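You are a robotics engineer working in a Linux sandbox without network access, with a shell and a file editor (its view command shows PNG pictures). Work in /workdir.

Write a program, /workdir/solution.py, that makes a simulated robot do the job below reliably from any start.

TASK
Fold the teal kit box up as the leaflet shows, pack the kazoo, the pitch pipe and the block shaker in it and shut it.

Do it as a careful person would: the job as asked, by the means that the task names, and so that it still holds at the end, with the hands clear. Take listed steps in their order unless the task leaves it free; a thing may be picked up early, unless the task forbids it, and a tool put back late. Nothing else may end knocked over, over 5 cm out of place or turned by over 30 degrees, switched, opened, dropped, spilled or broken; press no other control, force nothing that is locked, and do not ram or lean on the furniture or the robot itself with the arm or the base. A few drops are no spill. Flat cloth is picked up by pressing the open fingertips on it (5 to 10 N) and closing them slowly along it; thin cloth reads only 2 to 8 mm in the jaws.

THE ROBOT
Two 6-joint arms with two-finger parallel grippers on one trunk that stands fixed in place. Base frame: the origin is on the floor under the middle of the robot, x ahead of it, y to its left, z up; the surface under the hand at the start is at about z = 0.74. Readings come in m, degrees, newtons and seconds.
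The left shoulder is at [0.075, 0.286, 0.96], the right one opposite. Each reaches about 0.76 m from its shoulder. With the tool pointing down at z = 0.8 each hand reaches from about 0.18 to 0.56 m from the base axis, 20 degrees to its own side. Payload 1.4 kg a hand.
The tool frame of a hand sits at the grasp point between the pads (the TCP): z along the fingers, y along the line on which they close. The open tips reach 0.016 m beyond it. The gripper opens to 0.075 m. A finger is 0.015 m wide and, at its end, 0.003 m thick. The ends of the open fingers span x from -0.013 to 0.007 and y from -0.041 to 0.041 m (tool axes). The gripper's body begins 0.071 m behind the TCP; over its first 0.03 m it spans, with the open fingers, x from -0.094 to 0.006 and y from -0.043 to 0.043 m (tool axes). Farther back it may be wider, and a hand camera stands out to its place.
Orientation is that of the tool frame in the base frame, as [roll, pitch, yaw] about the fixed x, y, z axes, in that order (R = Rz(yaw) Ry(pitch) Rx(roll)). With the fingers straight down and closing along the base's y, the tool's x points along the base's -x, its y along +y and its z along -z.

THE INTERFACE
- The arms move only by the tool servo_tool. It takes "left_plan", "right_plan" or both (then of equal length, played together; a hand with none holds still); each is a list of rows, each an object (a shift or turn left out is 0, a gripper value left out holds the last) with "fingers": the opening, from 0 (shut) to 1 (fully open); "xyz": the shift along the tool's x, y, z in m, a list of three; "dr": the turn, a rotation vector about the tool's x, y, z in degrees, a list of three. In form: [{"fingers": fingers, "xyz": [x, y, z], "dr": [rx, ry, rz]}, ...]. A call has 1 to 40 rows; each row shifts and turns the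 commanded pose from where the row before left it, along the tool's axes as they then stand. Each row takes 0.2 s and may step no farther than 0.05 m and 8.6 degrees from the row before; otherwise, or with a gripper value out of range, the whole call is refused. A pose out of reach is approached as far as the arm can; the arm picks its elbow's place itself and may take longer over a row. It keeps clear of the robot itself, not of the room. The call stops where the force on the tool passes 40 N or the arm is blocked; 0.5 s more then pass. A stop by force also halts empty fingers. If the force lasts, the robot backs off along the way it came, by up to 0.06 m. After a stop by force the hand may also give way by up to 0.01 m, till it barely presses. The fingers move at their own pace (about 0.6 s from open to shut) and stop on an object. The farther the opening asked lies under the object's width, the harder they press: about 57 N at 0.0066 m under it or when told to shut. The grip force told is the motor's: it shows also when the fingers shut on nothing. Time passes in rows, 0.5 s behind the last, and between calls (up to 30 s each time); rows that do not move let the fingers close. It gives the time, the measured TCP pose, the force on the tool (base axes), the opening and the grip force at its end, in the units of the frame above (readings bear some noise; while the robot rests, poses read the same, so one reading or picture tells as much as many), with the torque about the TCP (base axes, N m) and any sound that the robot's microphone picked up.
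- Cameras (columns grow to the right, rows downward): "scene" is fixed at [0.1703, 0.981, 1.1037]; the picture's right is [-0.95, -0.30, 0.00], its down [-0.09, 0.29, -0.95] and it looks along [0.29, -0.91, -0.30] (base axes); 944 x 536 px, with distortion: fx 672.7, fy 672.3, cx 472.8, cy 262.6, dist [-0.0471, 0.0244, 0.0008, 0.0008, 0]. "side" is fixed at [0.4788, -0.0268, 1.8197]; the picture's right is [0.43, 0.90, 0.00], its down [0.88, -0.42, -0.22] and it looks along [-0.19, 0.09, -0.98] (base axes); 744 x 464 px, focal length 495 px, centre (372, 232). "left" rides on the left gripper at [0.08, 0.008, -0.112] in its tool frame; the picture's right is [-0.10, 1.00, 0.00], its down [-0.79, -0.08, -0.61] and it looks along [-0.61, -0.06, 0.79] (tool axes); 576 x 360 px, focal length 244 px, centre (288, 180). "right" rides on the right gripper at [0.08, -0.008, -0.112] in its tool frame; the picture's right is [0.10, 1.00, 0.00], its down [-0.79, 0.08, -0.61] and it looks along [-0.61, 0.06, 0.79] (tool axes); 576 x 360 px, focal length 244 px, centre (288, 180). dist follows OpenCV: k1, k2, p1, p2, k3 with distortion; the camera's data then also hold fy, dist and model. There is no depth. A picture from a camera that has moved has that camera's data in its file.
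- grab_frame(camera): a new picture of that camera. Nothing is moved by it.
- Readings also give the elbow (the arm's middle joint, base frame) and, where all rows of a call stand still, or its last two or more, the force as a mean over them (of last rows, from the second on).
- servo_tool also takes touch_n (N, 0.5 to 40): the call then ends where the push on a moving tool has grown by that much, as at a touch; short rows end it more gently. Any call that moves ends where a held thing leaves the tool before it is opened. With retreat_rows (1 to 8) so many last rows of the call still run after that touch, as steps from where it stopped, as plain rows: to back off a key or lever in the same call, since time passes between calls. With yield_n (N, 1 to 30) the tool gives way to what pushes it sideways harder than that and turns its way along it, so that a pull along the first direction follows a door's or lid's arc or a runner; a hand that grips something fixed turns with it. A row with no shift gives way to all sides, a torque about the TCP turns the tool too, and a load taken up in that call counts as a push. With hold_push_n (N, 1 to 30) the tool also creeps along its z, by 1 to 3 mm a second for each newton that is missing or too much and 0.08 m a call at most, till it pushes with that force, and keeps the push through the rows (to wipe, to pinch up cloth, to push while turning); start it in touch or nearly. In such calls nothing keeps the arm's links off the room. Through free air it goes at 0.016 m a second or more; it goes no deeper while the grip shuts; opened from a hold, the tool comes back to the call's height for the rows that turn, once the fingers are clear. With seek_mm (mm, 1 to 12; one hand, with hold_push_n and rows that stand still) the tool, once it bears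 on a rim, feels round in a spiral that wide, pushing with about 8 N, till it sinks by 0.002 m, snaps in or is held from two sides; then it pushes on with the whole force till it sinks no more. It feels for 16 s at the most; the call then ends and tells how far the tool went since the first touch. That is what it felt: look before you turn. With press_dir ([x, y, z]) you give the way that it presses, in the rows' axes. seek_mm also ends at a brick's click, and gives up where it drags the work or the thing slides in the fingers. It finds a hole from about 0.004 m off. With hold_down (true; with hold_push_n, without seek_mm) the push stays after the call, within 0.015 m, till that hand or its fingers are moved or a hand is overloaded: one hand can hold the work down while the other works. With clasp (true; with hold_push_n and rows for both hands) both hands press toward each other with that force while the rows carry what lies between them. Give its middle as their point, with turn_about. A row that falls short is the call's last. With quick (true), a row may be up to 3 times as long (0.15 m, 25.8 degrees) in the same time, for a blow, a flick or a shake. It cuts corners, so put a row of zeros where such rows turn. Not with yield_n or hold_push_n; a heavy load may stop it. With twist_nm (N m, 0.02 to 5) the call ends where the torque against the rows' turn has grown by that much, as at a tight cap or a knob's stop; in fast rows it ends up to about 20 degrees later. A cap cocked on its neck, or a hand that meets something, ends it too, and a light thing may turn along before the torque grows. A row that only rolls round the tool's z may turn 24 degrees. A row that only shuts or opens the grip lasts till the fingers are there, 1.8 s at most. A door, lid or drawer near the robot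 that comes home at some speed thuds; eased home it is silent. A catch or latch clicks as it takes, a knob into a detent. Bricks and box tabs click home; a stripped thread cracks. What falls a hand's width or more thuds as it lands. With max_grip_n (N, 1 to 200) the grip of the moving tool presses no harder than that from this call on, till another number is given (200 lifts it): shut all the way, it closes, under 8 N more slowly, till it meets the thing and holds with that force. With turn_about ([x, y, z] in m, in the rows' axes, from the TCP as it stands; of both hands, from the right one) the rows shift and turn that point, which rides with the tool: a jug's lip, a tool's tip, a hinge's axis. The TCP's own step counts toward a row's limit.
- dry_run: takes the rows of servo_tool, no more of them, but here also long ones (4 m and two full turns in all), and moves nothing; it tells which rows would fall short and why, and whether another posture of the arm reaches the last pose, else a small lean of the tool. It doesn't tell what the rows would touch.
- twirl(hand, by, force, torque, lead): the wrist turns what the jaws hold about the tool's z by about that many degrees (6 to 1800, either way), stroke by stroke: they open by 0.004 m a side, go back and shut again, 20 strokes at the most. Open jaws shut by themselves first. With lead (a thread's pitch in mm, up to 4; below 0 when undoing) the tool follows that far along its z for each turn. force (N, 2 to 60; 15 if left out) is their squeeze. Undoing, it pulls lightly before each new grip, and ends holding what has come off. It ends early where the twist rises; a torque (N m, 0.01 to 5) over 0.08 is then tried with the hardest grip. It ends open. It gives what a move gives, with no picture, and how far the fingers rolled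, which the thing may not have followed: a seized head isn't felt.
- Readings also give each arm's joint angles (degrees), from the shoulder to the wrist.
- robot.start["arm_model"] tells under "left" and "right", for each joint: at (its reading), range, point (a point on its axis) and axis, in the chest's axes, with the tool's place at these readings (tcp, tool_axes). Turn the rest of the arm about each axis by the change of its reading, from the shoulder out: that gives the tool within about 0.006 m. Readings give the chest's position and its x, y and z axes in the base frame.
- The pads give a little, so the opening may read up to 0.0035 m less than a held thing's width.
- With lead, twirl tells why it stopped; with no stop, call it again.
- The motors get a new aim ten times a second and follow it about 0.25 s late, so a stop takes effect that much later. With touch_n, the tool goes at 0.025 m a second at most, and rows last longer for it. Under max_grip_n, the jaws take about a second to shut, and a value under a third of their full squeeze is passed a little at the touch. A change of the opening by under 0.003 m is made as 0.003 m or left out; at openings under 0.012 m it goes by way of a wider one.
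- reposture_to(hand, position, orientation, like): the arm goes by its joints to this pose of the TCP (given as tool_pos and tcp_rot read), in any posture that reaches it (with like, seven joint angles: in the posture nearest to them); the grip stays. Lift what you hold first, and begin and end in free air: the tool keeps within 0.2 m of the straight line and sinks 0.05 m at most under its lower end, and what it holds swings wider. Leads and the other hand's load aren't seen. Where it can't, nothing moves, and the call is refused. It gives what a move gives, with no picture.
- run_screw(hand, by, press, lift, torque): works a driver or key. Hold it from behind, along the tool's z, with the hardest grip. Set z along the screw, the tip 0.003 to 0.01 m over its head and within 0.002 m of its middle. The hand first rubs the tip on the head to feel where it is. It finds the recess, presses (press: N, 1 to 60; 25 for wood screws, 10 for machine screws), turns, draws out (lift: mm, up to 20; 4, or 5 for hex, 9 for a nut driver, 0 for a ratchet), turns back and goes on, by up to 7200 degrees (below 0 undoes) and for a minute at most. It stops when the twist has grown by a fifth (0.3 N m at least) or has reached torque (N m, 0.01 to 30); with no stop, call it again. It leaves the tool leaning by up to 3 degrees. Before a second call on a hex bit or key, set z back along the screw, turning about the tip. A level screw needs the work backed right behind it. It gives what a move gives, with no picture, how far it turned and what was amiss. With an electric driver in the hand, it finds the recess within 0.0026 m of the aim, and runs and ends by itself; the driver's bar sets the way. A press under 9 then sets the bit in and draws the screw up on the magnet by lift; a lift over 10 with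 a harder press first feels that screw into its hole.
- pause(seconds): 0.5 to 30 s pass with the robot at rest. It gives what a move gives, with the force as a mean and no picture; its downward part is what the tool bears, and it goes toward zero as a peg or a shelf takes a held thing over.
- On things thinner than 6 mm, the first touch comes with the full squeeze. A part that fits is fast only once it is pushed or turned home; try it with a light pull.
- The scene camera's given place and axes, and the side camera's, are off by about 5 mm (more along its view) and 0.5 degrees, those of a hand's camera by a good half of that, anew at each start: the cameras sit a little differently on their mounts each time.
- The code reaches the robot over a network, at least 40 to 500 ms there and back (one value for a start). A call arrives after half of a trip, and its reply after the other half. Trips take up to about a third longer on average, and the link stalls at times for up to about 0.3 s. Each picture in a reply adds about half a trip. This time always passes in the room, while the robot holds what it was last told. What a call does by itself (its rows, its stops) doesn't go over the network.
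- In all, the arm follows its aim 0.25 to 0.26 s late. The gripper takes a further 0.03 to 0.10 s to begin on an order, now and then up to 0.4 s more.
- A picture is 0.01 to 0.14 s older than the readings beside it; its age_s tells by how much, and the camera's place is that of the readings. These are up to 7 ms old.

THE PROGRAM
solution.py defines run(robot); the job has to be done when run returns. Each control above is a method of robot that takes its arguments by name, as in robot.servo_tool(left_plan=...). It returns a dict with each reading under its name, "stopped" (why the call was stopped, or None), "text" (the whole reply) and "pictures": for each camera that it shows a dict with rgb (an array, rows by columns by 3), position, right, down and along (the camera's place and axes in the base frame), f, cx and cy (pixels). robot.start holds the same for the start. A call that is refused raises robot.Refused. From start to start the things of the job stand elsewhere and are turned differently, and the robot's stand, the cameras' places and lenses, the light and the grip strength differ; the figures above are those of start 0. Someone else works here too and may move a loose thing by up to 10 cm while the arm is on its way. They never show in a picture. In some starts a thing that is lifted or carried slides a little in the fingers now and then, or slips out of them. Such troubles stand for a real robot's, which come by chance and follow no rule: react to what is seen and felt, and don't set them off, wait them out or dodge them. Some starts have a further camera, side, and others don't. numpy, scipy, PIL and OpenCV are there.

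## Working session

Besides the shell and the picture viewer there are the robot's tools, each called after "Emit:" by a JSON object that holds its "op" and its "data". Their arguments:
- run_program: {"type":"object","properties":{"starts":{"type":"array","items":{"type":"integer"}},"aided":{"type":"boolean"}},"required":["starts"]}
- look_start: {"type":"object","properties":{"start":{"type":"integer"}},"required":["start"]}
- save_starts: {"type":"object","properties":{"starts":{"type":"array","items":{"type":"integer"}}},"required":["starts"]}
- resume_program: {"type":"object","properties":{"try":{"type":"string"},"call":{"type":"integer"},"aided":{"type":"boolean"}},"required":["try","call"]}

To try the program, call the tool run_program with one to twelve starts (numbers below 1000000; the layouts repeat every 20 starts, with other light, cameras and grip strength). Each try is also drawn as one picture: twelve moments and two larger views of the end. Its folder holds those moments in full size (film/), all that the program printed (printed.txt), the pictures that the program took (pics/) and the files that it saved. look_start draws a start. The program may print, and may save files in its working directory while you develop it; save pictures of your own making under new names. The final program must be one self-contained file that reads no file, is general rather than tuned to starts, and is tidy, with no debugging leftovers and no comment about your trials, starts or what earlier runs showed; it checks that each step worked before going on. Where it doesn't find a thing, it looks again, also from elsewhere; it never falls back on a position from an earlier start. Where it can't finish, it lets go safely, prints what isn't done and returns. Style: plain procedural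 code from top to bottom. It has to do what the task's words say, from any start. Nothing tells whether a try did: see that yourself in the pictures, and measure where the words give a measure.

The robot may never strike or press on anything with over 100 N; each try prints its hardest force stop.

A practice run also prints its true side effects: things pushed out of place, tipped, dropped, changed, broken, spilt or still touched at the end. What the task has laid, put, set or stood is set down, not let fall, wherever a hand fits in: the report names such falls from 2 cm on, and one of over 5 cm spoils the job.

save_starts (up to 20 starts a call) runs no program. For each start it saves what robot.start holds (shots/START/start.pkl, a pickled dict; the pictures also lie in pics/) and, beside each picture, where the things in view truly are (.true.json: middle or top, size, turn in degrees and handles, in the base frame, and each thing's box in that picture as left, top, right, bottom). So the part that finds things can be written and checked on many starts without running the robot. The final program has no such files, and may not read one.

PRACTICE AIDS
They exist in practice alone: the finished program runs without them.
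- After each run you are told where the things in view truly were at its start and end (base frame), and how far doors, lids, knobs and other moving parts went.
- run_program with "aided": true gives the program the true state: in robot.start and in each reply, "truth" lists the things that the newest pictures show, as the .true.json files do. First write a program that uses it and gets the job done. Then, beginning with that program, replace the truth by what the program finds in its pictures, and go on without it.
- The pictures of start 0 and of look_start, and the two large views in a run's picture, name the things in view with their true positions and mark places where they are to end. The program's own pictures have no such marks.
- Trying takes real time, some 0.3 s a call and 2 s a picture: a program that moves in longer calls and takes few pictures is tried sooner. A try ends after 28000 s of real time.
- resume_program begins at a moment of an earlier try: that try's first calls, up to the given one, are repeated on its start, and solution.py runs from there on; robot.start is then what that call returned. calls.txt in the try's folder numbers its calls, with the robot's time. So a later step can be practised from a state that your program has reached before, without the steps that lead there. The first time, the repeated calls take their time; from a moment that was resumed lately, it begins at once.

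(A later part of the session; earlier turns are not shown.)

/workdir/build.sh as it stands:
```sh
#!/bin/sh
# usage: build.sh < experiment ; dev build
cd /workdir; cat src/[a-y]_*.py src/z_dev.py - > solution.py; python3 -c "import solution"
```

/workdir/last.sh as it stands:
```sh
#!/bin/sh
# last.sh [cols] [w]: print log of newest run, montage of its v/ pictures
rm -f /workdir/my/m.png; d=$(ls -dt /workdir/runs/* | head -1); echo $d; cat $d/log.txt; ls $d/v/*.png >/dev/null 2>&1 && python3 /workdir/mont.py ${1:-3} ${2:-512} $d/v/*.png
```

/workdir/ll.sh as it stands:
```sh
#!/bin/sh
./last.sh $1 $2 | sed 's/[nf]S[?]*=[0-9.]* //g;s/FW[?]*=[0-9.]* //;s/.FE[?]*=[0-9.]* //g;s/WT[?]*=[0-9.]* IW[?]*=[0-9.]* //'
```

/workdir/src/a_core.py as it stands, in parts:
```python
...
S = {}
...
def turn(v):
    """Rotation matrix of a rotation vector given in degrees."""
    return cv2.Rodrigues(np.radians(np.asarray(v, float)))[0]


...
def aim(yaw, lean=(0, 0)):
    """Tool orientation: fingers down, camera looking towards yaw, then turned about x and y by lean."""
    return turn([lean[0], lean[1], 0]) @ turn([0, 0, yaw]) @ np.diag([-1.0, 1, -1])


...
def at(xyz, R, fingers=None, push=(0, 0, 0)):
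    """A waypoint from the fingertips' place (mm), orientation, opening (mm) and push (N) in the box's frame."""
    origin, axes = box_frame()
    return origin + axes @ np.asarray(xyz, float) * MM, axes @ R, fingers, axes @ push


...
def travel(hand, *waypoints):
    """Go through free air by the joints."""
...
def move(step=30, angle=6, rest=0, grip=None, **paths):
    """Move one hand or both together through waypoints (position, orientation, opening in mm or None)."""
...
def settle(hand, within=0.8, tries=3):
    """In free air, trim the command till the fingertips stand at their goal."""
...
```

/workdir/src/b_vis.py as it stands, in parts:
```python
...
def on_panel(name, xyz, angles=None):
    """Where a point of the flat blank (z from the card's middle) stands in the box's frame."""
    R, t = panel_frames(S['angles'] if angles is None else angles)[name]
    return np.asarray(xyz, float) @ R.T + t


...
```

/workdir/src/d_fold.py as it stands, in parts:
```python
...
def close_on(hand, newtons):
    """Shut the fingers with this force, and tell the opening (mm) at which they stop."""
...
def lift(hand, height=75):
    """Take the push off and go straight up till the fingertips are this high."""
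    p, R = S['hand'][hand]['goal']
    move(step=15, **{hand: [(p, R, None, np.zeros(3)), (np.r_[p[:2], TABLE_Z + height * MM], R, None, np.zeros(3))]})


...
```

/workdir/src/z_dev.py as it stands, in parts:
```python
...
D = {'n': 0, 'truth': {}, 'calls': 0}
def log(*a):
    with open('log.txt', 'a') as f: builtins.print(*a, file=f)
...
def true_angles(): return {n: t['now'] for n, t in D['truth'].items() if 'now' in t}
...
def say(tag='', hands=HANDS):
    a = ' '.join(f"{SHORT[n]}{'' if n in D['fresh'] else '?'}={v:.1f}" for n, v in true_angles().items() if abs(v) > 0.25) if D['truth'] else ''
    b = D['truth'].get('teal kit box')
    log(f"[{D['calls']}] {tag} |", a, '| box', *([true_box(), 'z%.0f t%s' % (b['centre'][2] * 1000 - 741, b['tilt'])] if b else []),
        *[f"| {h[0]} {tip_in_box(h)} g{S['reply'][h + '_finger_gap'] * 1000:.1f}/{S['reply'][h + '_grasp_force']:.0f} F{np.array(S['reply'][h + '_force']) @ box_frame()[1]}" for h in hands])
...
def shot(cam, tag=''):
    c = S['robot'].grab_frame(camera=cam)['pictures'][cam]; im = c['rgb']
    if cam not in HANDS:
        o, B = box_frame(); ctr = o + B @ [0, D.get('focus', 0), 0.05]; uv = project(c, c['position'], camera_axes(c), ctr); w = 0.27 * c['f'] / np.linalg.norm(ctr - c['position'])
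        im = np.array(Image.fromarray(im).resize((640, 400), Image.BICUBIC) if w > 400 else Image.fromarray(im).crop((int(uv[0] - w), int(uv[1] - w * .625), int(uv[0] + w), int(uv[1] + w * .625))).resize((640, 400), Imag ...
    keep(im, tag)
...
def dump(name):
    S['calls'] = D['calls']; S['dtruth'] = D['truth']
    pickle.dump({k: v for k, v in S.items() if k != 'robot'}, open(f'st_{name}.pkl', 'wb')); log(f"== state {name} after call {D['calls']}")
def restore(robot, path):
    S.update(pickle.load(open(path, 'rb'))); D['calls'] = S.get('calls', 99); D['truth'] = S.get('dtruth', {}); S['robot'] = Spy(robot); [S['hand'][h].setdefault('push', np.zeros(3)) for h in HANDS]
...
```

Emit:
{"op": "resume_program", "data": {"try": "043_start13", "call": 524, "aided": true}}

```text
start 13: the program ran to its end; ended at 1436 s after 34 calls; force stops 0; side effects: wb box lid is still touched; picture: runs/044_start13/film.png
truly, at the start (base frame, m): teal kit box middle [0.365, 0.103, 0.741], turned -3.0 degrees; kazoo middle [0.323, -0.196, 0.753], turned 91.0 degrees; teal kit box inside top [0.365, 0.104, 0.743], turned -3.0 degrees; pitch pipe middle [0.555, -0.205, 0.749], turned 166.0 degrees; block shaker middle [0.412, -0.341, 0.755], turned -123.0 degrees; teal kit box left side middle [0.261, 0.108, 0.741], turned to 0.0 degrees (shut 90.0, open 0.0); teal kit box front wall middle [0.359, -0.007, 0.741], turned to -0.0 degrees (shut 90.0, open 0.0); teal kit box left front ear middle [0.255, -0.003, 0.741], turned to -0.0 degrees (shut 90.0, open 0.0); teal kit box wall top middle [0.357, -0.032, 0.741], turned to -0.0 degrees (shut 90.0, open 0.0); teal kit box inner wall middle [0.356, -0.058, 0.741], turned to 0.0 degrees (shut 90.0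, open 0.0); teal kit box back wall middle [0.371, 0.212, 0.741], turned to -0.0 degrees (shut 90.0, open 0.0); teal kit box right side middle [0.469, 0.097, 0.741], turned to 0.0 degrees (shut 90.0, open 0.0); teal kit box left back ear middle [0.267, 0.217, 0.741], turned to 0.0 degrees (shut 90.0, open 0.0); teal kit box right front ear middle [0.462, -0.015, 0.741], turned to -0.0 degrees (shut 90.0, open 0.0); teal kit box right back ear middle [0.475, 0.205, 0.741], turned to 0.0 degrees (shut 90.0, open 0.0); leaflet middle [0.61, 0.089, 0.873], turned -91.0 degrees
truly, at the end (base frame, m): teal kit box middle [0.33, 0.079, 0.741], turned 1.0 degrees; kazoo middle [0.323, -0.196, 0.753], turned 91.0 degrees; teal kit box inside top [0.33, 0.081, 0.743], turned 1.0 degrees; pitch pipe middle [0.555, -0.205, 0.749], turned 166.0 degrees; block shaker middle [0.412, -0.341, 0.755], turned -123.0 degrees; teal kit box lid middle [0.33, 0.112, 0.839], turned to 60.7 degrees (shut 90.0, open 0.0); teal kit box lid flap middle [0.331, 0.041, 0.876], turned to 98.4 degrees (shut 90.0, open 0.0); teal kit box wall top middle [0.331, -0.005, 0.787], turned to 87.1 degrees (shut 90.0, open 0.0); teal kit box left lid wing middle [0.253, 0.098, 0.828], turned to 88.8 degrees (shut 90.0, open 0.0); teal kit box inner wall middle [0.331, -0.001, 0.765], turned to 91.9 degrees (shut 90.0, open 0.0); teal kit box front wall middle [0.331, -0.008, 0.764], turned to 89.3 degrees (shut 90.0, open 0.0); teal kit box right lid wing middle [0.408, 0.1, 0.828], turned to 86.5 degrees (shut 90.0, open 0.0); teal kit box back wall middle [0.329, 0.17, 0.764], turned to 78.8 degrees (shut 90.0, open 0.0); teal kit box left back ear middle [0.273, 0.16, 0.764], turned to 93.0 degrees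 (shut 90.0, open 0.0); teal kit box right back ear middle [0.386, 0.163, 0.764], turned to 90.5 degrees (shut 90.0, open 0.0); teal kit box left side middle [0.249, 0.078, 0.764], turned to 89.1 degrees (shut 90.0, open 0.0)
truly, parts that move: teal kit box left side turns from 90 (shut) to 0 (open) degrees: 0 at the start, 0 to 89.1 on the way, 89.1 at the end; teal kit box front wall turns from 90 (shut) to 0 (open) degrees: -0 at the start, -0 to 90.6 on the way, 89.3 at the end; teal kit box left front ear turns from 90 (shut) to 0 (open) degrees: -0 at the start, -0 to -0 on the way, -0 at the end; teal kit box wall top turns from 90 (shut) to 0 (open) degrees: -0 at the start, -0 to 87.2 on the way, 87.1 at the end; teal kit box inner wall turns from 90 (shut) to 0 (open) degrees: 0 at the start, 0 to 97.6 on the way, 91.9 at the end; teal kit box back wall turns from 90 (shut) to 0 (open) degrees: -0 at the start, -0 to 90.8 on the way, 78.8 at the end; teal kit box right side turns from 90 (shut) to 0 (open) degrees: 0 at the start, 0 to 89.1 on the way, 89.1 at the end; teal kit box left back ear turns from 90 (shut) to 0 (open) degrees: 0 at the start, 0 to 168.2 on the way, 93 at the end
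```

```bash
cd /workdir; ./ll.sh 3 520
```

```text
/workdir/runs/044_start13
[524] begin | BW=90.7 nBE=100.8 fBE=93.6 nW=88.8 LF=94.6 L=60.0 fW=86.4 | box [329.  83.   1.] z0 t0 | l [-4.7 48.8 68.1] g0.6/0 F[-2.9  3.   1.4] | r [  0.8 -81.7  44.2] g0.0/36 F[ 0.3 -0.7 14.9]
[331.2  73.4   0.2]
[525] 88 | BW=90.7 nBE=100.8 fBE=93.6 nW=88.8 LF=94.6 L=59.6 fW=86.4 | box [329.  83.   1.] z0 t0 | l [-3.7 50.7 68.5] g0.6/0 F[0.6 0.3 1. ] | r [  0.9 -82.   44.2] g0.0/36 F[-1.2 -2.2 15.8]
[526] right off | BW=90.7 nBE=100.8 fBE=93.6 nW=88.8 LF=94.6 L=59.6 fW=86.4 | box [329.  83.   1.] z0 t0 | l [-3.9 50.3 68.5] g0.6/0 F[ 0.6 -0.7 -1. ] | r [  -1.6 -106.5   60.6] g0.0/36 F[1.4 1.7 0.7]
[527] (88, 74, 45, -15) | BW=90.7 nBE=100.8 fBE=93.5 nW=88.8 LF=94.6 L=60.2 fW=86.4 | box [331.  80.   1.] z0 t0 | l [-3.  46.4 68. ] g0.6/1 F[-1.8  1.6  2.8] | r [  -2.  -106.4   60.5] g0.0/36 F[ 1.2 -0.1  1. ]
[528] (88, 80, 45, -12) | BW=90.7 nBE=100.8 fBE=93.5 nW=88.8 LF=94.6 L=66.4 fW=86.6 | box [331.  80.   1.] z0 t0 | l [-2.9 44.3 63.5] g0.6/0 F[-3.3  2.   1.9] | r [  -2.  -106.4   60.5] g0.0/36 F[0.1 1.3 1.4]
[531] push -88 | BW=90.7 nBE=100.8 fBE=93.5 nW=88.8 LF=94.6 L=66.5 fW=86.6 | box [331.  80.   1.] z0 t0 | l [-3.1 44.2 63.5] g0.6/0 F[-2.2  2.   2.3] | r [ -0.3 -88.4  59.9] g0.0/36 F[-2.7 -2.   1.4]
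[532] push -82 | BW=90.7 nBE=100.8 fBE=93.5 nW=88.8 LF=94.6 L=66.5 fW=86.6 | box [331.  80.   1.] z0 t0 | l [-3.1 44.2 63.5] g0.6/1 F[-2.7  1.7  2.5] | r [ -1.  -83.1  59.6] g0.0/36 F[-2.  -1.9  1.5]
[533] push -77 | BW=90.7 nBE=100.8 fBE=93.5 nW=88.8 LF=94.6 L=66.5 fW=86.6 | box [331.  80.   1.] z0 t0 | l [-3.1 44.2 63.5] g0.6/0 F[-2.8  1.1  2.5] | r [ -0.8 -78.   59.8] g0.0/36 F[-1.9 -1.5  1.3]
[534] push -72 | BW=90.7 nBE=100.8 fBE=93.5 nW=88.8 LF=94.6 L=66.5 fW=86.6 | box [331.  80.   1.] z0 t0 | l [-3.1 44.2 63.5] g0.6/0 F[-2.9  1.9  2.6] | r [ -0.2 -72.6  60.6] g0.0/36 F[-1.1 -1.   1.3]
[536] (88, 84, 45, -12) | BW=90.7 nBE=100.8 fBE=93.0 nW=88.8 LF=94.6 L=69.7 fW=86.8 | box [331.  80.   1.] z0 t0 | l [-2.9 43.  61.2] g0.6/0 F[-0.1  1.4  3.6] | r [ -0.2 -72.7  58.5] g0.0/36 F[ 0.9 -0.3  0.5]
[537] (88, 88, 45, -12) | BW=90.7 nBE=100.8 fBE=93.0 nW=88.8 LF=94.7 L=70.8 fW=86.8 | box [331.  80.   1.] z0 t0 | l [-3.2 42.7 60.2] g0.6/0 F[-1.4  1.   4.7] | r [  0.2 -74.   55.1] g0.0/36 F[-0.  -0.6  1.4]
[538] (88, 92, 45, -12) | BW=90.7 nBE=100.8 fBE=93.0 nW=88.8 LF=93.2 L=72.9 fW=86.9 | box [331.  80.   1.] z0 t0 | l [-3.3 42.2 58.5] g0.6/0 F[-0.1  0.9  4.8] | r [ -0.1 -78.5  51.4] g0.0/36 F[-1.5  0.5  2.5]
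[540] right back | BW=90.7 nBE=100.8 fBE=93.0 nW=88.8 LF=93.2 L=73.6 fW=86.9 | box [331.  80.   1.] z0 t0 | l [-3.3 42.  58.1] g0.6/0 F[0.3 0.1 4.2] | r [   0.  -101.7   60.1] g0.0/36 F[ 3.9  1.6 -2.1]
[541] down | BW=90.7 nBE=100.8 fBE=93.1 nW=88.8 LF=93.4 L=76.2 fW=87.0 | box [331.  80.   1.] z0 t0 | l [-3.1 41.3 56.1] g0.6/0 F[0.6 2.5 9.6] | r [  -0.5 -102.2   59.8] g0.0/36 F[ 1.7  0.6 -0.8]
[544] press 56 0 | BW=89.5 nBE=100.7 fBE=90.5 nW=88.8 LF=109.9 L=83.0 fW=87.2 | box [331.  80.   1.] z0 t0 | l [-3.2 41.1 52.2] g0.6/0 F[-0.6  1.4  4.1] | r [ -2.4 -71.8  46.6] g0.0/36 F[-0.9 -2.5  1.4]
[545] press 50 0 | BW=89.3 nBE=100.7 fBE=90.5 nW=88.8 LF=113.5 L=84.3 fW=87.2 | box [331.  80.   1.] z0 t0 | l [-3.4 41.3 51.5] g0.6/0 F[0.1 1.1 4.8] | r [ -1.8 -70.2  43.6] g0.0/36 F[ 0.2 -2.1  1. ]
[546] press 48 3 | BW=89.0 nBE=100.7 fBE=90.5 nW=88.8 LF=114.6 L=84.7 fW=87.2 | box [331.  80.   1.] z0 t0 | l [-3.4 41.4 51.4] g0.6/0 F[-0.5  1.4  4.6] | r [ -1.8 -69.9  41.4] g0.0/35 F[-0.5 -1.4  4.9]
[547] press 48 8 | BW=88.8 nBE=100.7 fBE=90.5 nW=88.8 LF=115.8 L=85.0 fW=87.2 | box [331.  80.   1.] z0 t0 | l [-3.3 41.5 51.3] g0.6/0 F[0.5 1.  4.1] | r [ -1.4 -69.8  38.9] g0.0/36 F[-1.7 -2.7 11.3]
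[548] press 48 15 | BW=88.8 nBE=100.7 fBE=90.5 nW=88.8 LF=116.5 L=85.2 fW=87.2 | box [331.  80.   1.] z0 t0 | l [-3.2 41.6 51.2] g0.6/0 F[0.2 1.4 3.8] | r [ -1.9 -70.1  36.8] g0.0/36 F[-2.2 -2.7 18.9]
[549] left off | BW=79.1 nBE=93.6 fBE=90.5 nW=88.8 LF=98.5 L=60.7 fW=86.5 | box [331.  80.   1.] z0 t0 | l [-1.5 42.7 91.1] g0.6/0 F[-0.7 -0.1 -1.8] | r [ -1.8 -69.3  36.4] g0.0/35 F[-0.5 -3.  18.2]
== state pressed after call 550
[551] waited | BW=79.1 nBE=93.6 fBE=90.5 nW=88.8 LF=98.5 L=60.7 fW=86.5 | box [331.  80.   1.] z0 t0 | l [-1.5 42.7 91. ] g0.6/0 F[ 0.4  1.4 -2.1] | r [ -1.8 -69.2  36.3] g0.0/36 F[-1.2 -2.  17.5]
[552] up 48 | BW=78.9 nBE=93.4 fBE=90.5 nW=88.8 LF=98.5 L=60.7 fW=86.5 | box [330.  79.   1.] z1 t0 | r [ -3.4 -68.1  40.5] g0.0/36 F[-1.9 -1.6  0.1]
[553] up 54 | BW=78.9 nBE=93.3 fBE=90.5 nW=88.8 LF=98.5 L=60.7 fW=86.5 | box [330.  79.   1.] z0 t0 | r [ -0.8 -66.4  48.9] g0.0/36 F[-1.9 -1.  -2.1]
[554] up 60 | BW=78.8 nBE=93.2 fBE=90.5 nW=88.8 LF=98.5 L=60.7 fW=86.5 | box [330.  79.   1.] z0 t0 | r [  1.5 -65.1  56.8] g0.0/36 F[-1.7 -0.5 -2.5]
[555] up 70 | BW=78.8 nBE=93.2 fBE=90.5 nW=88.8 LF=98.5 L=60.7 fW=86.5 | box [330.  79.   1.] z0 t0 | r [  1.4 -64.5  66.7] g0.0/36 F[-0.6 -0.9 -2.4]
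[556] up 100 | BW=78.8 nBE=93.0 fBE=90.5 nW=88.8 LF=98.4 L=60.7 fW=86.5 | box [330.  79.   1.] z0 t0 | r [  2.2 -63.2  97.5] g0.0/36 F[-0.5 -0.7 -2.4]
[557] end | BW=78.8 nBE=93.0 fBE=90.5 nW=88.8 LF=98.4 L=60.7 fW=86.5 | box [330.  79.   1.] z0 t0 | l [-1.6 42.7 91.1] g0.6/0 F[-0.4  1.3 -1.9] | r [  2.2 -63.2  97.6] g0.0/36 F[-0.2 -0.5 -1.5]
```

View /workdir/my/m.png

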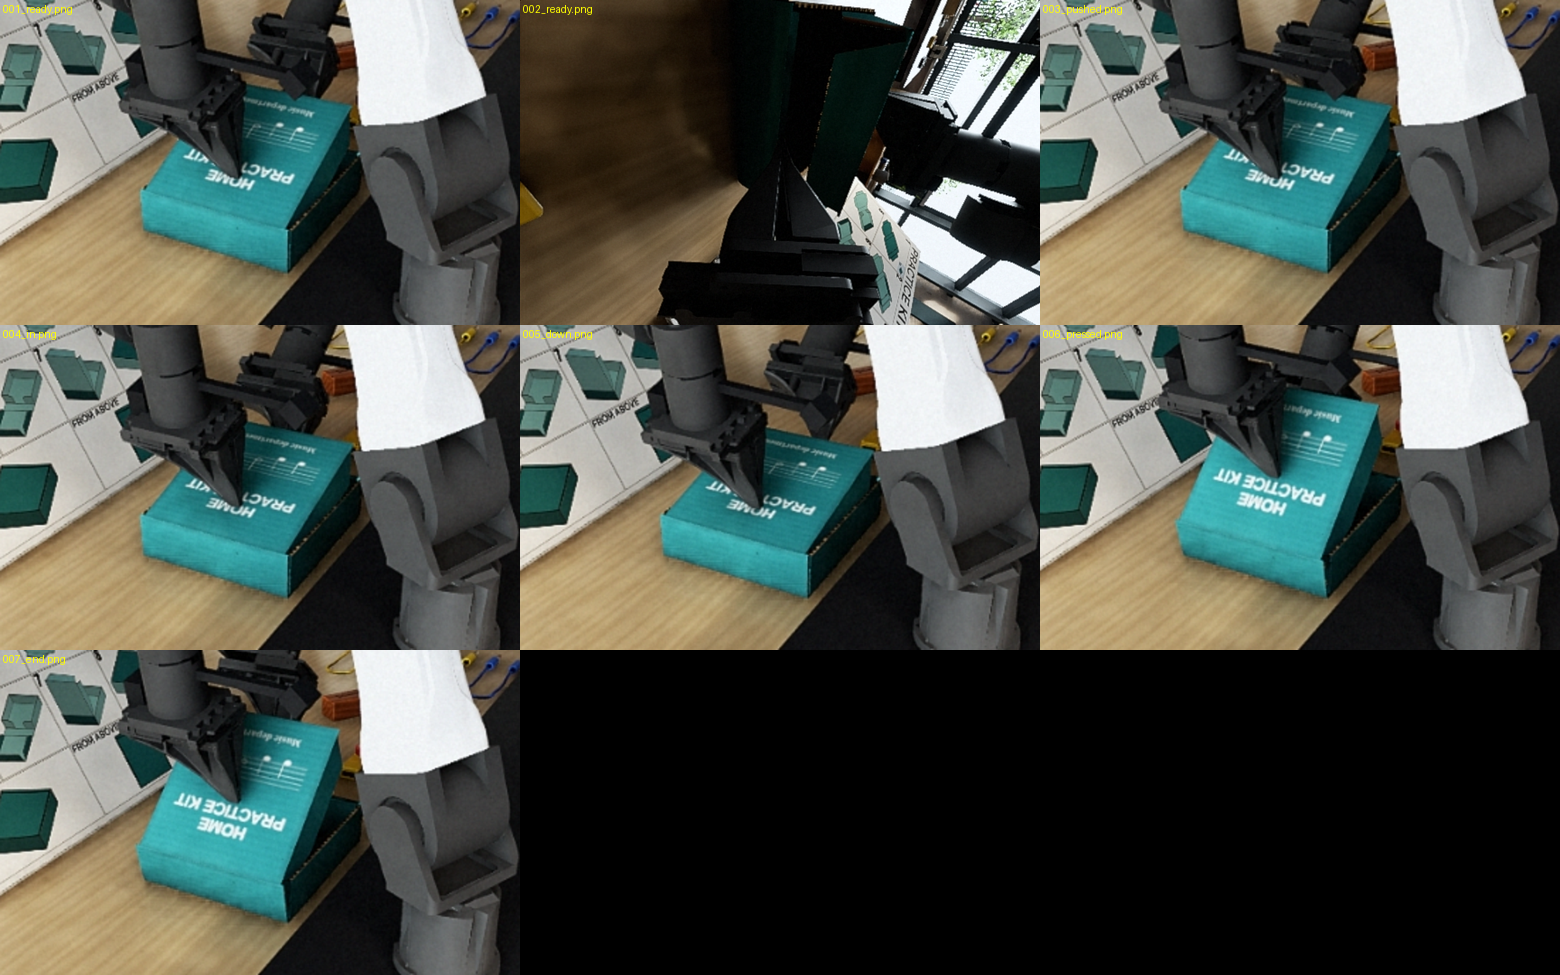

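```bash
cd /workdir; cat > exp.py <<'EOF'
def exp(robot):
    restore(robot, '/workdir/runs/043_start13/st_half.pkl'); D['focus'] = 0.0; S['angles'].update(true_angles())
    def on(b, l, d, lean=-35, f=(0, 0)): return at(on_panel('lid', (0, 131.6 + d, -3.5), {'back wall': b, 'lid': l}), aim(0, (lean, 0)), 0, (0, *f))
    Q = aim(0, (40, 0)); Q2 = aim(0, (55, 0))
    move(step=6, right=[at((0, -81, 48), Q, 0), at((0, -95, 58), Q, 0), at((0, -105, 60), Q2, 0)]); say('right off')
    move(step=4, left=[on(88, 74, 45, -15), on(88, 95, 45, -12)]); say('landed')
    for y in (-82, -76, -72, -68):
        move(step=3, right=[at((0, y, 59), Q2, 0)]); say(f'push {y}')
    shot('scene', 'pushed')
    move(step=5, right=[at((0, -105, 59), Q2, 0)]); say('right back')
    move(step=2, left=[on(90, 98, 45, -12)]); say('down'); shot('scene', 'down')
    move(step=10, right=[at((0, -110, 95), Q, 0), at((0, -58, 90), Q, 0)])
    for z, f in ((60, 0), (54, 0), (50, 0), (48, 3), (48, 8), (48, 15)):
        move(step=2, right=[at((0, -58, z), Q, 0, (0, 0, -f))], rest=1); say(f'press {z} {f}')
    lift('left', 130); say('left off'); shot('scene', 'pressed'); dump('pressed')
    S['reply'] = S['robot'].pause(seconds=12); say('waited')
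    for z in (48, 54, 60, 70, 120):
        move(step=3, right=[at((0, -58, z), Q, 0)], rest=1); say(f'up {z}', ['right'])
    S['reply'] = S['robot'].pause(seconds=10); say('end'); shot('scene', 'end'); log(D['truth'])
EOF
./build.sh < exp.py
```

```text
(no output)
```

Emit:
{"op": "resume_program", "data": {"try": "043_start13", "call": 524, "aided": true}}

```text
start 13: the program ran to its end; ended at 1434 s after 27 calls; force stops 0; side effects: wb box lid is still touched; picture: runs/045_start13/film.png
truly, at the start (base frame, m): teal kit box middle [0.365, 0.103, 0.741], turned -3.0 degrees; kazoo middle [0.323, -0.196, 0.753], turned 91.0 degrees; teal kit box inside top [0.365, 0.104, 0.743], turned -3.0 degrees; pitch pipe middle [0.555, -0.205, 0.749], turned 166.0 degrees; block shaker middle [0.412, -0.341, 0.755], turned -123.0 degrees; teal kit box left side middle [0.261, 0.108, 0.741], turned to 0.0 degrees (shut 90.0, open 0.0); teal kit box front wall middle [0.359, -0.007, 0.741], turned to -0.0 degrees (shut 90.0, open 0.0); teal kit box left front ear middle [0.255, -0.003, 0.741], turned to -0.0 degrees (shut 90.0, open 0.0); teal kit box wall top middle [0.357, -0.032, 0.741], turned to -0.0 degrees (shut 90.0, open 0.0); teal kit box inner wall middle [0.356, -0.058, 0.741], turned to 0.0 degrees (shut 90.0, open 0.0); teal kit box back wall middle [0.371, 0.212, 0.741], turned to -0.0 degrees (shut 90.0, open 0.0); teal kit box right side middle [0.469, 0.097, 0.741], turned to 0.0 degrees (shut 90.0, open 0.0); teal kit box left back ear middle [0.267, 0.217, 0.741], turned to 0.0 degrees (shut 90.0, open 0.0); teal kit box right front ear middle [0.462, -0.015, 0.741], turned to -0.0 degrees (shut 90.0, open 0.0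); teal kit box right back ear middle [0.475, 0.205, 0.741], turned to 0.0 degrees (shut 90.0, open 0.0); leaflet middle [0.61, 0.089, 0.873], turned -91.0 degrees
truly, at the end (base frame, m): teal kit box middle [0.33, 0.078, 0.741], turned 1.0 degrees; kazoo middle [0.323, -0.196, 0.753], turned 91.0 degrees; teal kit box inside top [0.33, 0.079, 0.743], turned 1.0 degrees; pitch pipe middle [0.555, -0.205, 0.749], turned 166.0 degrees; block shaker middle [0.412, -0.341, 0.755], turned -123.0 degrees; teal kit box lid middle [0.329, 0.134, 0.849], turned to 60.2 degrees (shut 90.0, open 0.0); teal kit box lid flap middle [0.33, 0.073, 0.901], turned to 98.1 degrees (shut 90.0, open 0.0); teal kit box wall top middle [0.331, -0.006, 0.787], turned to 81.4 degrees (shut 90.0, open 0.0); teal kit box left lid wing middle [0.252, 0.118, 0.841], turned to 88.8 degrees (shut 90.0, open 0.0); teal kit box right lid wing middle [0.408, 0.119, 0.841], turned to 86.5 degrees (shut 90.0, open 0.0); teal kit box inner wall middle [0.331, -0.002, 0.765], turned to 97.6 degrees (shut 90.0, open 0.0); teal kit box front wall middle [0.331, -0.009, 0.764], turned to 89.4 degrees (shut 90.0, open 0.0); teal kit box left front ear middle [0.278, -0.006, 0.764], turned to 89.6 degrees (shut 90.0, open 0.0); teal kit box back wall middle [0.329, 0.173, 0.762], turned to 66.0 degrees (shut 90.0, open 0.0); teal kit box left back ear middle [0.273, 0.16, 0.764], turned to 89.5 degrees (shut 90.0, open 0.0); teal kit box right back ear middle [0.385, 0.162, 0.764], turned to 88.3 degrees (shut 90.0, open 0.0)
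truly, parts that move: teal kit box left side turns from 90 (shut) to 0 (open) degrees: 0 at the start, 0 to 89.9 on the way, 89.9 at the end; teal kit box front wall turns from 90 (shut) to 0 (open) degrees: -0 at the start, -0 to 89.7 on the way, 89.4 at the end; teal kit box left front ear turns from 90 (shut) to 0 (open) degrees: -0 at the start, -0 to 90 on the way, 89.6 at the end; teal kit box wall top turns from 90 (shut) to 0 (open) degrees: -0 at the start, -0 to 81.4 on the way, 81.4 at the end; teal kit box inner wall turns from 90 (shut) to 0 (open) degrees: 0 at the start, 0 to 97.6 on the way, 97.6 at the end; teal kit box back wall turns from 90 (shut) to 0 (open) degrees: -0 at the start, -0 to 90.7 on the way, 66 at the end; teal kit box right side turns from 90 (shut) to 0 (open) degrees: 0 at the start, 0 to 89.4 on the way, 89.4 at the end; teal kit box left back ear turns from 90 (shut) to 0 (open) degrees: 0 at the start, 0 to 101.1 on the way, 89.5 at the end
```

```bash
cd /workdir; ./ll.sh 2 520 | cut -c1-260
```

```text
/workdir/runs/045_start13
[525] right off | BW=90.7 nBE=100.8 fBE=93.6 nW=88.8 LF=94.6 L=60.1 fW=86.4 | box [329.  82.   1.] z0 t0 | l [-4.6 48.6 68. ] g0.6/0 F[-3.8  1.9  1.9] | r [  -1.4 -107.1   55.7] g0.0/36 F[-0.1 -0.3  2.2]
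[526] landed | BW=90.7 nBE=100.7 fBE=93.6 nW=88.8 LF=94.6 L=76.2 fW=87.0 | box [330.  79.   1.] z0 t0 | l [-3.2 40.3 55.9] g0.6/0 F[-2.4  2.9  5.3] | r [  -1.3 -107.2   55.6] g0.0/37 F[ 0.7 -0.   1. ]
[527] push -82 | BW=90.7 nBE=100.7 fBE=93.6 nW=88.8 LF=94.6 L=76.2 fW=87.0 | box [330.  79.   1.] z0 t0 | l [-3.2 40.3 55.9] g0.6/0 F[-3.4  2.8  5.4] | r [ -0.8 -82.3  57. ] g0.0/36 F[-1.1 -1.8  1.8]
[528] push -76 | BW=90.7 nBE=100.7 fBE=93.6 nW=88.8 LF=94.7 L=76.2 fW=87.0 | box [330.  79.   1.] z0 t0 | l [-3.2 40.3 55.9] g0.6/0 F[-2.6  1.7  6.8] | r [ -1.5 -78.   56.1] g0.0/36 F[-2.6 -2.3 -0.3]
[529] push -72 | BW=90.4 nBE=100.7 fBE=90.5 nW=88.8 LF=102.6 L=78.3 fW=87.0 | box [330.  79.   1.] z0 t0 | l [-3.2 40.7 55.2] g0.6/0 F[-2.   1.9  4.1] | r [ -1.5 -74.6  55.2] g0.0/36 F[-2.4 -2.1  1.8]
[530] push -68 | BW=90.3 nBE=100.7 fBE=90.5 nW=88.8 LF=108.8 L=78.4 fW=87.0 | box [330.  79.   1.] z0 t0 | l [-3.2 40.7 55.1] g0.6/0 F[-3.5  2.3  4.1] | r [ -1.3 -72.   54.8] g0.0/36 F[-2.4 -2.5  1.8]
[532] right back | BW=90.4 nBE=100.7 fBE=90.5 nW=88.8 LF=98.2 L=78.6 fW=87.0 | box [330.  79.   1.] z0 t0 | l [-3.2 40.5 54.9] g0.6/0 F[-3.5  2.2  2.8] | r [  -0.4 -106.4   56. ] g0.0/36 F[ 1.5  1.2 -1.6]
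[533] down | BW=90.6 nBE=100.7 fBE=90.5 nW=88.8 LF=98.2 L=84.1 fW=87.2 | box [330.  79.   1.] z0 t0 | l [-3.4 39.6 51. ] g0.6/0 F[-0.4  1.4  4. ] | r [  -0.4 -106.4   56. ] g0.0/36 F[ 0.8  1.3 -2. ]
[536] press 60 0 | BW=90.4 nBE=100.7 fBE=90.4 nW=88.8 LF=98.1 L=85.9 fW=87.3 | box [331.  79.   1.] z0 t0 | l [-1.8 39.5 49.9] g0.6/0 F[-1.1  1.5  2.4] | r [ -2.1 -59.8  57.5] g0.0/36 F[ 0.4 -0.2  1.5]
[537] press 54 0 | BW=90.4 nBE=100.7 fBE=90.2 nW=88.8 LF=98.1 L=88.0 fW=87.4 | box [331.  79.   1.] z0 t0 | l [-1.9 40.3 48.7] g0.6/0 F[-1.6  1.3  1.9] | r [ -2.  -59.5  51.9] g0.0/36 F[0.9 0.1 2.2]
[538] press 50 0 | BW=90.5 nBE=100.9 fBE=90.3 nW=88.8 LF=98.1 L=89.4 fW=87.4 | box [331.  79.   1.] z0 t0 | l [-1.9 40.4 48.7] g0.6/0 F[-1.2  0.6  1.4] | r [ -1.7 -59.6  48.2] g0.0/36 F[ 0.6 -0.8  2.9]
[539] press 48 3 | BW=90.6 nBE=101.1 fBE=90.4 nW=88.8 LF=98.1 L=91.3 fW=87.6 | box [330.  79.   1.] z0 t0 | l [-1.9 40.4 48.7] g0.6/0 F[-1.4  1.1  2. ] | r [ -2.1 -60.1  42.4] g0.0/36 F[ 0.8 -0.   2.8]
[540] press 48 8 | BW=90.5 nBE=101.0 fBE=90.2 nW=88.8 LF=98.1 L=91.9 fW?=87.6 | box [330.  78.   1.] z0 t0 | l [-1.9 40.4 48.6] g0.6/0 F[-0.6  2.   1.9] | r [ -2.6 -61.   39.1] g0.0/35 F[-0.7 -1.2  9.1]
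[541] press 48 15 | BW=90.5 nBE=100.9 fBE=90.1 nW=88.8 LF=98.3 L=92.0 fW?=87.6 | box [330.  78.   1.] z0 t0 | l [-1.9 40.4 48.6] g0.6/0 F[-1.6  0.4  1. ] | r [ -3.3 -61.8  36.9] g0.0/36 F[-0.6 -1.4 17.2]
[542] left off | BW=90.5 nBE?=100.9 fBE?=90.1 nW=88.8 LF=98.9 L=92.1 fW=87.6 | box [330.  78.   1.] z0 t0 | l [ -2.1  40.  130.7] g0.6/0 F[-0.7  1.  -1.8] | r [ -3.3 -61.8  36.9] g0.0/36 F[-0.6 -1.2 15.7]
== state pressed after call 543
[544] waited | BW=90.6 nBE?=100.9 fBE?=90.1 nW=88.8 LF=102.9 L=92.1 fW=87.6 | box [330.  78.   1.] z0 t0 | l [ -2.1  39.9 130.6] g0.6/0 F[-0.4  0.9 -1.3] | r [ -3.4 -61.8  36.5] g0.0/36 F[-0.5 -1.1 15.7]
[545] up 48 | BW=90.4 nBE?=100.9 fBE?=90.1 nW=88.8 LF=102.8 L=92.3 fW=87.6 | box [330.  78.   1.] z0 t0 | r [ -2.6 -59.3  41.5] g0.0/36 F[ 1.9 -0.4 -1. ]
[546] up 54 | BW=88.7 nBE?=100.9 fBE?=90.1 nW=88.8 LF=98.1 L=90.7 fW=87.5 | box [330.  78.   1.] z0 t0 | r [ -3.6 -60.3  50.6] g0.0/36 F[ 0.7  0.9 -1.4]
[547] up 60 | BW=87.7 nBE?=100.9 fBE?=90.1 nW=88.8 LF=98.1 L=88.7 fW=87.5 | box [330.  78.   1.] z0 t0 | r [ -0.9 -58.9  58.4] g0.0/37 F[-0.1 -0.3 -1.2]
[548] up 70 | BW=87.1 nBE?=100.9 fBE?=90.1 nW=88.8 LF=98.1 L=85.3 fW=87.4 | box [330.  78.   1.] z0 t0 | r [  0.3 -57.9  68.5] g0.0/36 F[ 0.2  0.2 -1.6]
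[549] up 120 | BW=66.0 nBE=89.5 fBE=88.3 nW=88.8 LF=98.1 L=60.1 fW=86.5 | box [330.  78.   1.] z0 t0 | r [ -0.3 -58.8 117.6] g0.0/36 F[-0.4 -0.5 -1.4]
[550] end | BW=66.0 nBE=89.5 fBE=88.3 nW=88.8 LF=98.1 L=60.2 fW=86.5 | box [330.  78.   1.] z0 t0 | l [ -2.1  40.  130.6] g0.6/0 F[-0.2  0.9 -1.6] | r [ -0.3 -58.8 117.6] g0.0/36 F[-1.1  0.6 -1.6]
{'teal kit box': {'name': 'teal kit box', 'centre': [0.33, 0.078, 0.741], 'size': [0.163, 0.173, 0.003], 'yaw': 1.0, 'tilt': 0, 'foot_top_z': [0.74, 0.743]}, 'kazoo': {'name': 'kazoo', 'centre': [0.323, -0.196, 0.753], 'size': [0.11, 0.026, 0.026], 'yaw': 91.0
```

```bash
cd /workdir
cat > exp.py <<'EOF'
def exp(robot):
    restore(robot, '/workdir/runs/043_start13/st_hold.pkl'); D['focus'] = 0.0; S['angles'].update(true_angles())
    Q = aim(0, (40, 0)); Q2 = aim(0, (55, 0))
    def flap(t, gap=0, depth=9, lf=None):
        a = {'back wall': 0, 'lid': t, 'lid flap': 95 - t * 1.05 if lf is None else lf}
        return at(on_panel('lid flap', (0, 295.2 + depth, 0), a), turn([t + a['lid flap'] - 90, 0, 0]) @ aim(0, (0, -15)), gap)
    move(step=10, left=[flap(0, 45)]); settle('left'); close_on('left', 25); say('gripped', ['left'])
    move(step=6, angle=3, left=[flap(t) for t in (5, 10, 20, 30, 40, 50)]); say('50', ['left'])
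    S['reply'] = S['robot'].pause(seconds=12)
    move(step=8, left=[flap(t, lf=l) for t, l in ((40, 50), (30, 55), (22, 60))] + [flap(22, 45, lf=60)] * 3 + [flap(22, 45, 60, 60)]); say('released', ['left'])
    R = aim(0, (-40, 0))
    travel('left', at((0, 330, 130), aim(0, (-15, 0)), 0), at((0, 360, 80), R, 0))
    move(step=12, left=[at((0, 345, 8), R, 0), at((0, 290, 7), R, 0)])
    def end(t, m): return at(on_panel('lid', (0, 295.2, -3), {'back wall': .45 * t, 'lid': .55 * t}) + m * np.array([0, -.34, -.94]), R, 0)
    move(step=6, left=[end(*p) for p in [(12, 30), (18, 30), (30, 30), (45, 30), (60, 30), (72, 30)]]); say('72', ['left'])
    def on(b, l, d, lean=-35, f=(0, 0)): return at(on_panel('lid', (0, 131.6 + d, -3.5), {'back wall': b, 'lid': l}), aim(0, (lean, 0)), 0, (0, *f))
    move(step=6, left=[on(*p) for p in [(35, 42, 90, -45), (38, 42, 35, -48), (50, 40, 35, -45), (65, 38, 35, -40), (80, 36, 35, -35), (93, 35, 35, -30, (-1.5, 0))]]); say('up', ['left'])
    S['reply'] = S['robot'].pause(seconds=10)
    move(step=8, left=[on(75, 30, 40, -40), on(55, 25, 45, -50), on(35, 15, 55, -60)]); say('let go', ['left']); shot('scene', 'letgo')
    lift('right', 70); move(step=10, right=[at((0, -85, 70), Q, 0)]); move(step=8, right=[at((0, -81, 54), Q, 0)]); settle('right')
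    move(step=3, right=[at((0, -81, 47), Q, 0), at((0, -81, 47), Q, 0, (0, 0, -12))]); say('hold'); dump('wall')
    move(step=6, left=[on(*p) for p in [(55, 25, 55, -50), (75, 30, 55, -40), (91, 35, 55, -35), (91, 50, 55, -30), (91, 62, 55, -26)]]); say('60')
    def astride(l, gap=64, lean=None, f=(0, 0)):
        front = on_panel('lid', (0, 131.6 + 55 + (l - 60) / 5, 0), {'back wall': 90, 'lid': l})
        if lean is None: lean = -np.degrees(np.arcsin((front[2] - 39) / (gap + 1.5)))
        R = aim(0, (lean, 0))
        return at(front + R[:, 1] * (gap / 2 + 1.5), R, gap, (0, *f))
    move(step=2.5, left=[astride(60, g, -26) for g in np.linspace(4, 64, 16)]); say('open')
    move(angle=2, step=3, left=[astride(60)]); say('astride'); shot('scene', 'astride'); dump('astride')
    def tuck(l, lf, clear=0, f=0): return at(on_panel('lid flap', (0, 295.2 + 21, -2 - clear), {'back wall': 90, 'lid': l, 'lid flap': lf}), Q2, 0, (0, f, 0))
    move(step=8, right=[at((0, -81, 48), Q, 0), at((0, -95, 58), Q, 0), at((0, -135, 90), Q2, 0)]); say('right off')
    move(step=2, left=[astride(68)]); say('68'); shot('right', 'ready')
    lf = true_angles()['lid flap']
    move(step=8, right=[tuck(68, lf, 20)]); settle('right')
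    for l, a, f in ((68, lf, 0), (69, 80, 1), (70, 92, 1.5), (72, 105, 2)):
        move(step=2, right=[tuck(l, a, 0, f)], left=[astride(l, f=(-f / 2, 0))]); say(f'tuck {l} {a}')
    shot('scene', 'tucked')
    for l in (76, 80):
        move(step=2, right=[tuck(l, 105, 0, 2)], left=[astride(l, f=(-1, -1))]); say(f'down {l}')
    move(step=4, right=[tuck(80, 105, 35)], left=[astride(81, f=(0, -2))]); say('right back')
    move(step=1.5, left=[astride(91, f=(0, -3))]); say('left down'); shot('scene', 'down')
    move(step=10, right=[at((0, -110, 95), Q, 0), at((0, -60, 90), Q, 0)])
    move(step=2, right=[at((0, -60, 47), Q, 0, (0, 0, -2))], rest=1); say('press')
    lift('left', 130); say('left off')
    S['reply'] = S['robot'].pause(seconds=12); say('waited')
    move(step=3, right=[at((0, -60, 120), Q, 0)], rest=1); say('up', ['right'])
    for k in range(3): S['reply'] = S['robot'].pause(seconds=20); say('end', [])
    shot('scene', 'end')
EOF
./build.sh < exp.py
```

```text
(no output)
```

Emit:
{"op": "resume_program", "data": {"try": "043_start13", "call": 492, "aided": true}}

```text
start 13: the program ran to its end; ended at 1491 s after 53 calls; force stops 0; side effects: wb box lid is still touched; picture: runs/046_start13/film.png
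truly, at the start (base frame, m): teal kit box middle [0.365, 0.103, 0.741], turned -3.0 degrees; kazoo middle [0.323, -0.196, 0.753], turned 91.0 degrees; teal kit box inside top [0.365, 0.104, 0.743], turned -3.0 degrees; pitch pipe middle [0.555, -0.205, 0.749], turned 166.0 degrees; block shaker middle [0.412, -0.341, 0.755], turned -123.0 degrees; teal kit box left side middle [0.261, 0.108, 0.741], turned to 0.0 degrees (shut 90.0, open 0.0); teal kit box front wall middle [0.359, -0.007, 0.741], turned to -0.0 degrees (shut 90.0, open 0.0); teal kit box left front ear middle [0.255, -0.003, 0.741], turned to -0.0 degrees (shut 90.0, open 0.0); teal kit box wall top middle [0.357, -0.032, 0.741], turned to -0.0 degrees (shut 90.0, open 0.0); teal kit box inner wall middle [0.356, -0.058, 0.741], turned to 0.0 degrees (shut 90.0, open 0.0); teal kit box back wall middle [0.371, 0.212, 0.741], turned to -0.0 degrees (shut 90.0, open 0.0); teal kit box right side middle [0.469, 0.097, 0.741], turned to 0.0 degrees (shut 90.0, open 0.0); teal kit box left back ear middle [0.267, 0.217, 0.741], turned to 0.0 degrees (shut 90.0, open 0.0); teal kit box right front ear middle [0.462, -0.015, 0.741], turned to -0.0 degrees (shut 90.0, open 0.0); teal kit box right back ear middle [0.475, 0.205, 0.741], turned to 0.0 degrees (shut 90.0, open 0.0); leaflet middle [0.61, 0.089, 0.873], turned -91.0 degrees
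truly, at the end (base frame, m): teal kit box middle [0.33, 0.081, 0.741], turned 0.0 degrees; kazoo middle [0.323, -0.196, 0.753], turned 91.0 degrees; teal kit box inside top [0.33, 0.083, 0.743], turned 0.0 degrees; pitch pipe middle [0.555, -0.205, 0.749], turned 166.0 degrees; block shaker middle [0.412, -0.341, 0.755], turned -123.0 degrees; teal kit box lid middle [0.33, 0.128, 0.846], turned to 59.5 degrees (shut 90.0, open 0.0); teal kit box lid flap middle [0.33, 0.063, 0.893], turned to 97.8 degrees (shut 90.0, open 0.0); teal kit box wall top middle [0.331, -0.002, 0.787], turned to 81.5 degrees (shut 90.0, open 0.0); teal kit box left lid wing middle [0.253, 0.112, 0.837], turned to 88.8 degrees (shut 90.0, open 0.0); teal kit box right lid wing middle [0.408, 0.114, 0.837], turned to 86.8 degrees (shut 90.0, open 0.0); teal kit box inner wall middle [0.331, 0.001, 0.765], turned to 97.5 degrees (shut 90.0, open 0.0); teal kit box front wall middle [0.331, -0.006, 0.764], turned to 89.4 degrees (shut 90.0, open 0.0); teal kit box back wall middle [0.33, 0.175, 0.763], turned to 71.7 degrees (shut 90.0, open 0.0); teal kit box left back ear middle [0.273, 0.164, 0.764], turned to 89.8 degrees (shut 90.0, open 0.0); teal kit box right back ear middle [0.386, 0.166, 0.764], turned to 88.2 degrees (shut 90.0, open 0.0); teal kit box right side middle [0.412, 0.082, 0.764], turned to 89.4 degrees (shut 90.0, open 0.0)
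truly, parts that move: teal kit box left side turns from 90 (shut) to 0 (open) degrees: 0 at the start, 0 to 89.8 on the way, 89.8 at the end; teal kit box front wall turns from 90 (shut) to 0 (open) degrees: -0 at the start, -0 to 90.4 on the way, 89.4 at the end; teal kit box left front ear turns from 90 (shut) to 0 (open) degrees: -0 at the start, -0 to -0 on the way, -0 at the end; teal kit box wall top turns from 90 (shut) to 0 (open) degrees: -0 at the start, -0 to 81.5 on the way, 81.5 at the end; teal kit box inner wall turns from 90 (shut) to 0 (open) degrees: 0 at the start, 0 to 97.6 on the way, 97.5 at the end; teal kit box back wall turns from 90 (shut) to 0 (open) degrees: -0 at the start, -0 to 91 on the way, 71.7 at the end; teal kit box right side turns from 90 (shut) to 0 (open) degrees: 0 at the start, 0 to 89.4 on the way, 89.4 at the end; teal kit box left back ear turns from 90 (shut) to 0 (open) degrees: 0 at the start, 0 to 168.2 on the way, 89.8 at the end
```

```bash
cd /workdir; ./ll.sh 3 520 | cut -c1-260 | sed 's/[nf]BE[?]*=[0-9.]* //g'
```

```text
/workdir/runs/046_start13
[498] gripped | nW=88.8 LF=95.8 fW=86.4 | box [329.  82.   1.] z0 t0 | l [ -5.1 298.    8.8] g2.6/27 F[-0.3  0.5  0.3]
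[499] 50 | nW=88.8 LF=55.0 L=14.4 fW=86.4 | box [329.  83.   1.] z0 t0 | l [ -4.8 250.  137.8] g2.6/27 F[-2.2  4.  -1.3]
[501] released | BW=8.4 nW=88.8 LF=79.2 L=-1.0 fW?=86.4 | box [329.  83.   1.] z0 t0 | l [ -0.  292.  123.7] g44.8/0 F[-0.5 -0.4 -2.6]
[504] 72 | BW?=8.4 nW=88.8 LF=79.7 L=12.7 fW=86.4 | box [329.  83.   1.] z0 t0 | l [ -0.9 171.1 150.8] g0.6/0 F[ 1.2  3.1 -0.7]
[505] up | BW=91.0 nW=88.8 LF?=79.7 L=23.2 fW=86.4 | box [329.  83.   1.] z0 t0 | l [-1.9 74.6 75.6] g0.3/0 F[ 1.2  5.7 -1.1]
[507] let go | BW=44.4 nW=88.8 LF=80.2 L=9.8 fW=86.4 | box [329.  83.   1.] z0 t0 | l [ -0.2 162.4  67.6] g0.6/0 F[-2.3 -3.3  0.8]
[515] hold | BW=44.3 nW=88.8 LF=80.2 L=9.8 fW=86.4 | box [329.  83.   1.] z0 t0 | l [ -0.2 162.4  67.7] g0.6/0 F[-2.  -2.5  1.4] | r [ -0.2 -80.4  44.4] g0.0/35 F[-1.  -1.8 16. ]
== state wall after call 515
[516] 60 | BW=90.8 nW=88.8 LF=80.2 L=54.7 fW=86.4 | box [329.  83.   1.] z0 t0 | l [-3.8 44.1 76.1] g0.6/0 F[-3.1  3.3  1.9] | r [ -0.1 -80.5  44.5] g0.0/36 F[-0.5 -0.4 14. ]
[517] open | BW=90.6 nW=88.8 LF=80.2 L=57.6 fW=86.4 | box [329.  83.   1.] z0 t0 | l [-2.4 64.5 64.4] g64.3/0 F[ 1.3 -0.7  2.6] | r [ -0.1 -80.4  44.5] g0.0/36 F[ 0.4 -0.8 14.2]
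[518] astride | BW=90.6 nW=88.8 LF=80.2 L=56.2 fW=86.4 | box [329.  83.   1.] z0 t0 | l [-2.1 65.9 60.9] g64.3/0 F[ 0.4 -0.8  2.2] | r [ -0.1 -80.4  44.5] g0.0/36 F[-1.8 -1.2 13.7]
== state astride after call 519
[520] right off | BW=90.6 nW=88.8 LF=80.2 L=56.3 fW=86.4 | box [329.  83.   1.] z0 t0 | l [-2.2 65.9 60.9] g64.3/0 F[-0.3 -0.5  2.7] | r [  -0.5 -135.9   87.9] g0.0/36 F[ 2.1  1.3 -1.1]
[521] 68 | BW=90.6 nW=88.8 LF=80.2 L=63.0 fW=86.5 | box [329.  83.   1.] z0 t0 | l [-3.  62.8 58. ] g64.3/0 F[-0.6  0.5 -0.4] | r [  -0.5 -135.9   87.9] g0.0/36 F[ 2.1  0.6 -1.5]
[527] tuck 68 80.2 | BW=90.6 nW=88.8 LF=80.2 L=63.4 fW=86.5 | box [329.  83.   1.] z0 t0 | l [-3.  62.6 57.8] g64.3/0 F[0.3 1.  0.2] | r [  0.7 -78.5  89.5] g0.0/36 F[ 0.2 -1.2 -0.5]
[528] tuck 69 80 | BW=90.6 nW=88.8 LF=82.4 L=63.5 fW=86.5 | box [330.  82.   1.] z0 t0 | l [-2.9 61.6 58. ] g64.0/0 F[-2.5  2.1  0.4] | r [  2.9 -77.2  88.4] g0.0/36 F[ 0.3 -0.9  1.8]
[529] tuck 70 92 | BW=90.6 nW=88.8 LF=91.8 L=63.7 fW=86.5 | box [330.  81.   0.] z0 t0 | l [-2.4 60.8 58.3] g64.0/0 F[-1.6  1.5  0. ] | r [  2.1 -73.3  84.9] g0.0/36 F[-0.  -0.8  1.4]
[530] tuck 72 105 | BW=90.6 nW=88.8 LF=103.6 L=65.8 fW=86.6 | box [330.  81.   0.] z0 t0 | l [-2.8 59.8 57.2] g64.0/0 F[-3.4  1.7  0.3] | r [  1.7 -67.8  80.1] g0.0/36 F[-1.1 -1.5  2.8]
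[532] down 76 | BW=90.6 nW=88.8 LF=104.7 L=71.2 fW=86.8 | box [330.  81.   0.] z0 t0 | l [-2.9 58.4 53.9] g64.0/0 F[-2.2  1.2  1.7] | r [ -0.8 -71.5  65.2] g0.0/36 F[-0.2  0.2  1.2]
[533] down 80 | BW=90.6 nW=88.8 LF=104.5 L=75.8 fW=87.0 | box [330.  81.   0.] z0 t0 | l [-2.8 58.  51.2] g64.0/0 F[-3.3  2.5  2.1] | r [ -1.8 -73.1  53.5] g0.0/36 F[-0.7 -0.1  1.3]
[534] right back | BW=90.6 nW=88.8 LF=98.0 L=78.1 fW=87.0 | box [330.  81.   0.] z0 t0 | l [-2.9 58.  49.1] g64.3/0 F[-2.6  1.4  2.2] | r [  -2.7 -111.    48.2] g0.0/35 F[ 2.7  0.3 -1.8]
[535] left down | BW=90.6 nW=88.8 LF=97.9 L=88.6 fW=87.4 | box [330.  81.   0.] z0 t0 | l [-3.4 57.8 43.6] g64.3/0 F[-2.7  1.6  2.8] | r [  -2.9 -111.1   48.1] g0.0/36 F[ 1.2  1.1 -1. ]
[538] press | BW=90.6 nW=88.8 LF=97.9 L=91.9 fW=87.6 | box [330.  81.   0.] z0 t0 | l [-2.8 60.3 41.2] g64.0/0 F[-1.4  2.5  1.5] | r [ -4.5 -63.4  40.8] g0.0/36 F[-1.2 -1.1  4.3]
[539] left off | BW=90.5 nW=88.8 LF=97.8 L=91.9 fW=87.6 | box [330.  81.   0.] z0 t0 | l [ -0.6  58.  130.8] g64.0/0 F[-0.4  1.  -1.8] | r [ -4.5 -63.4  40.9] g0.0/36 F[-1.8 -1.5  3.9]
[540] waited | BW=90.5 nW=88.8 LF=97.8 L=91.9 fW=87.6 | box [330.  81.   0.] z0 t0 | l [ -0.4  58.  130.7] g64.0/0 F[-0.1  1.2 -1.2] | r [ -4.5 -63.4  40.9] g0.0/36 F[-1.4 -1.   4.2]
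[541] up | BW=71.7 nW=88.8 LF=97.8 L=59.5 fW=86.8 | box [330.  81.   0.] z0 t0 | r [  0.3 -60.8 117.9] g0.0/36 F[-0.3  0.4 -1.6]
[542] end | BW=71.7 nW=88.8 LF=97.8 L=59.5 fW=86.8 | box [330.  81.   0.] z0 t0
[543] end | BW=71.7 nW=88.8 LF=97.8 L=59.5 fW=86.8 | box [330.  81.   0.] z0 t0
[544] end | BW=71.7 nW=88.8 LF=97.8 L=59.5 fW=86.8 | box [330.  81.   0.] z0 t0
```

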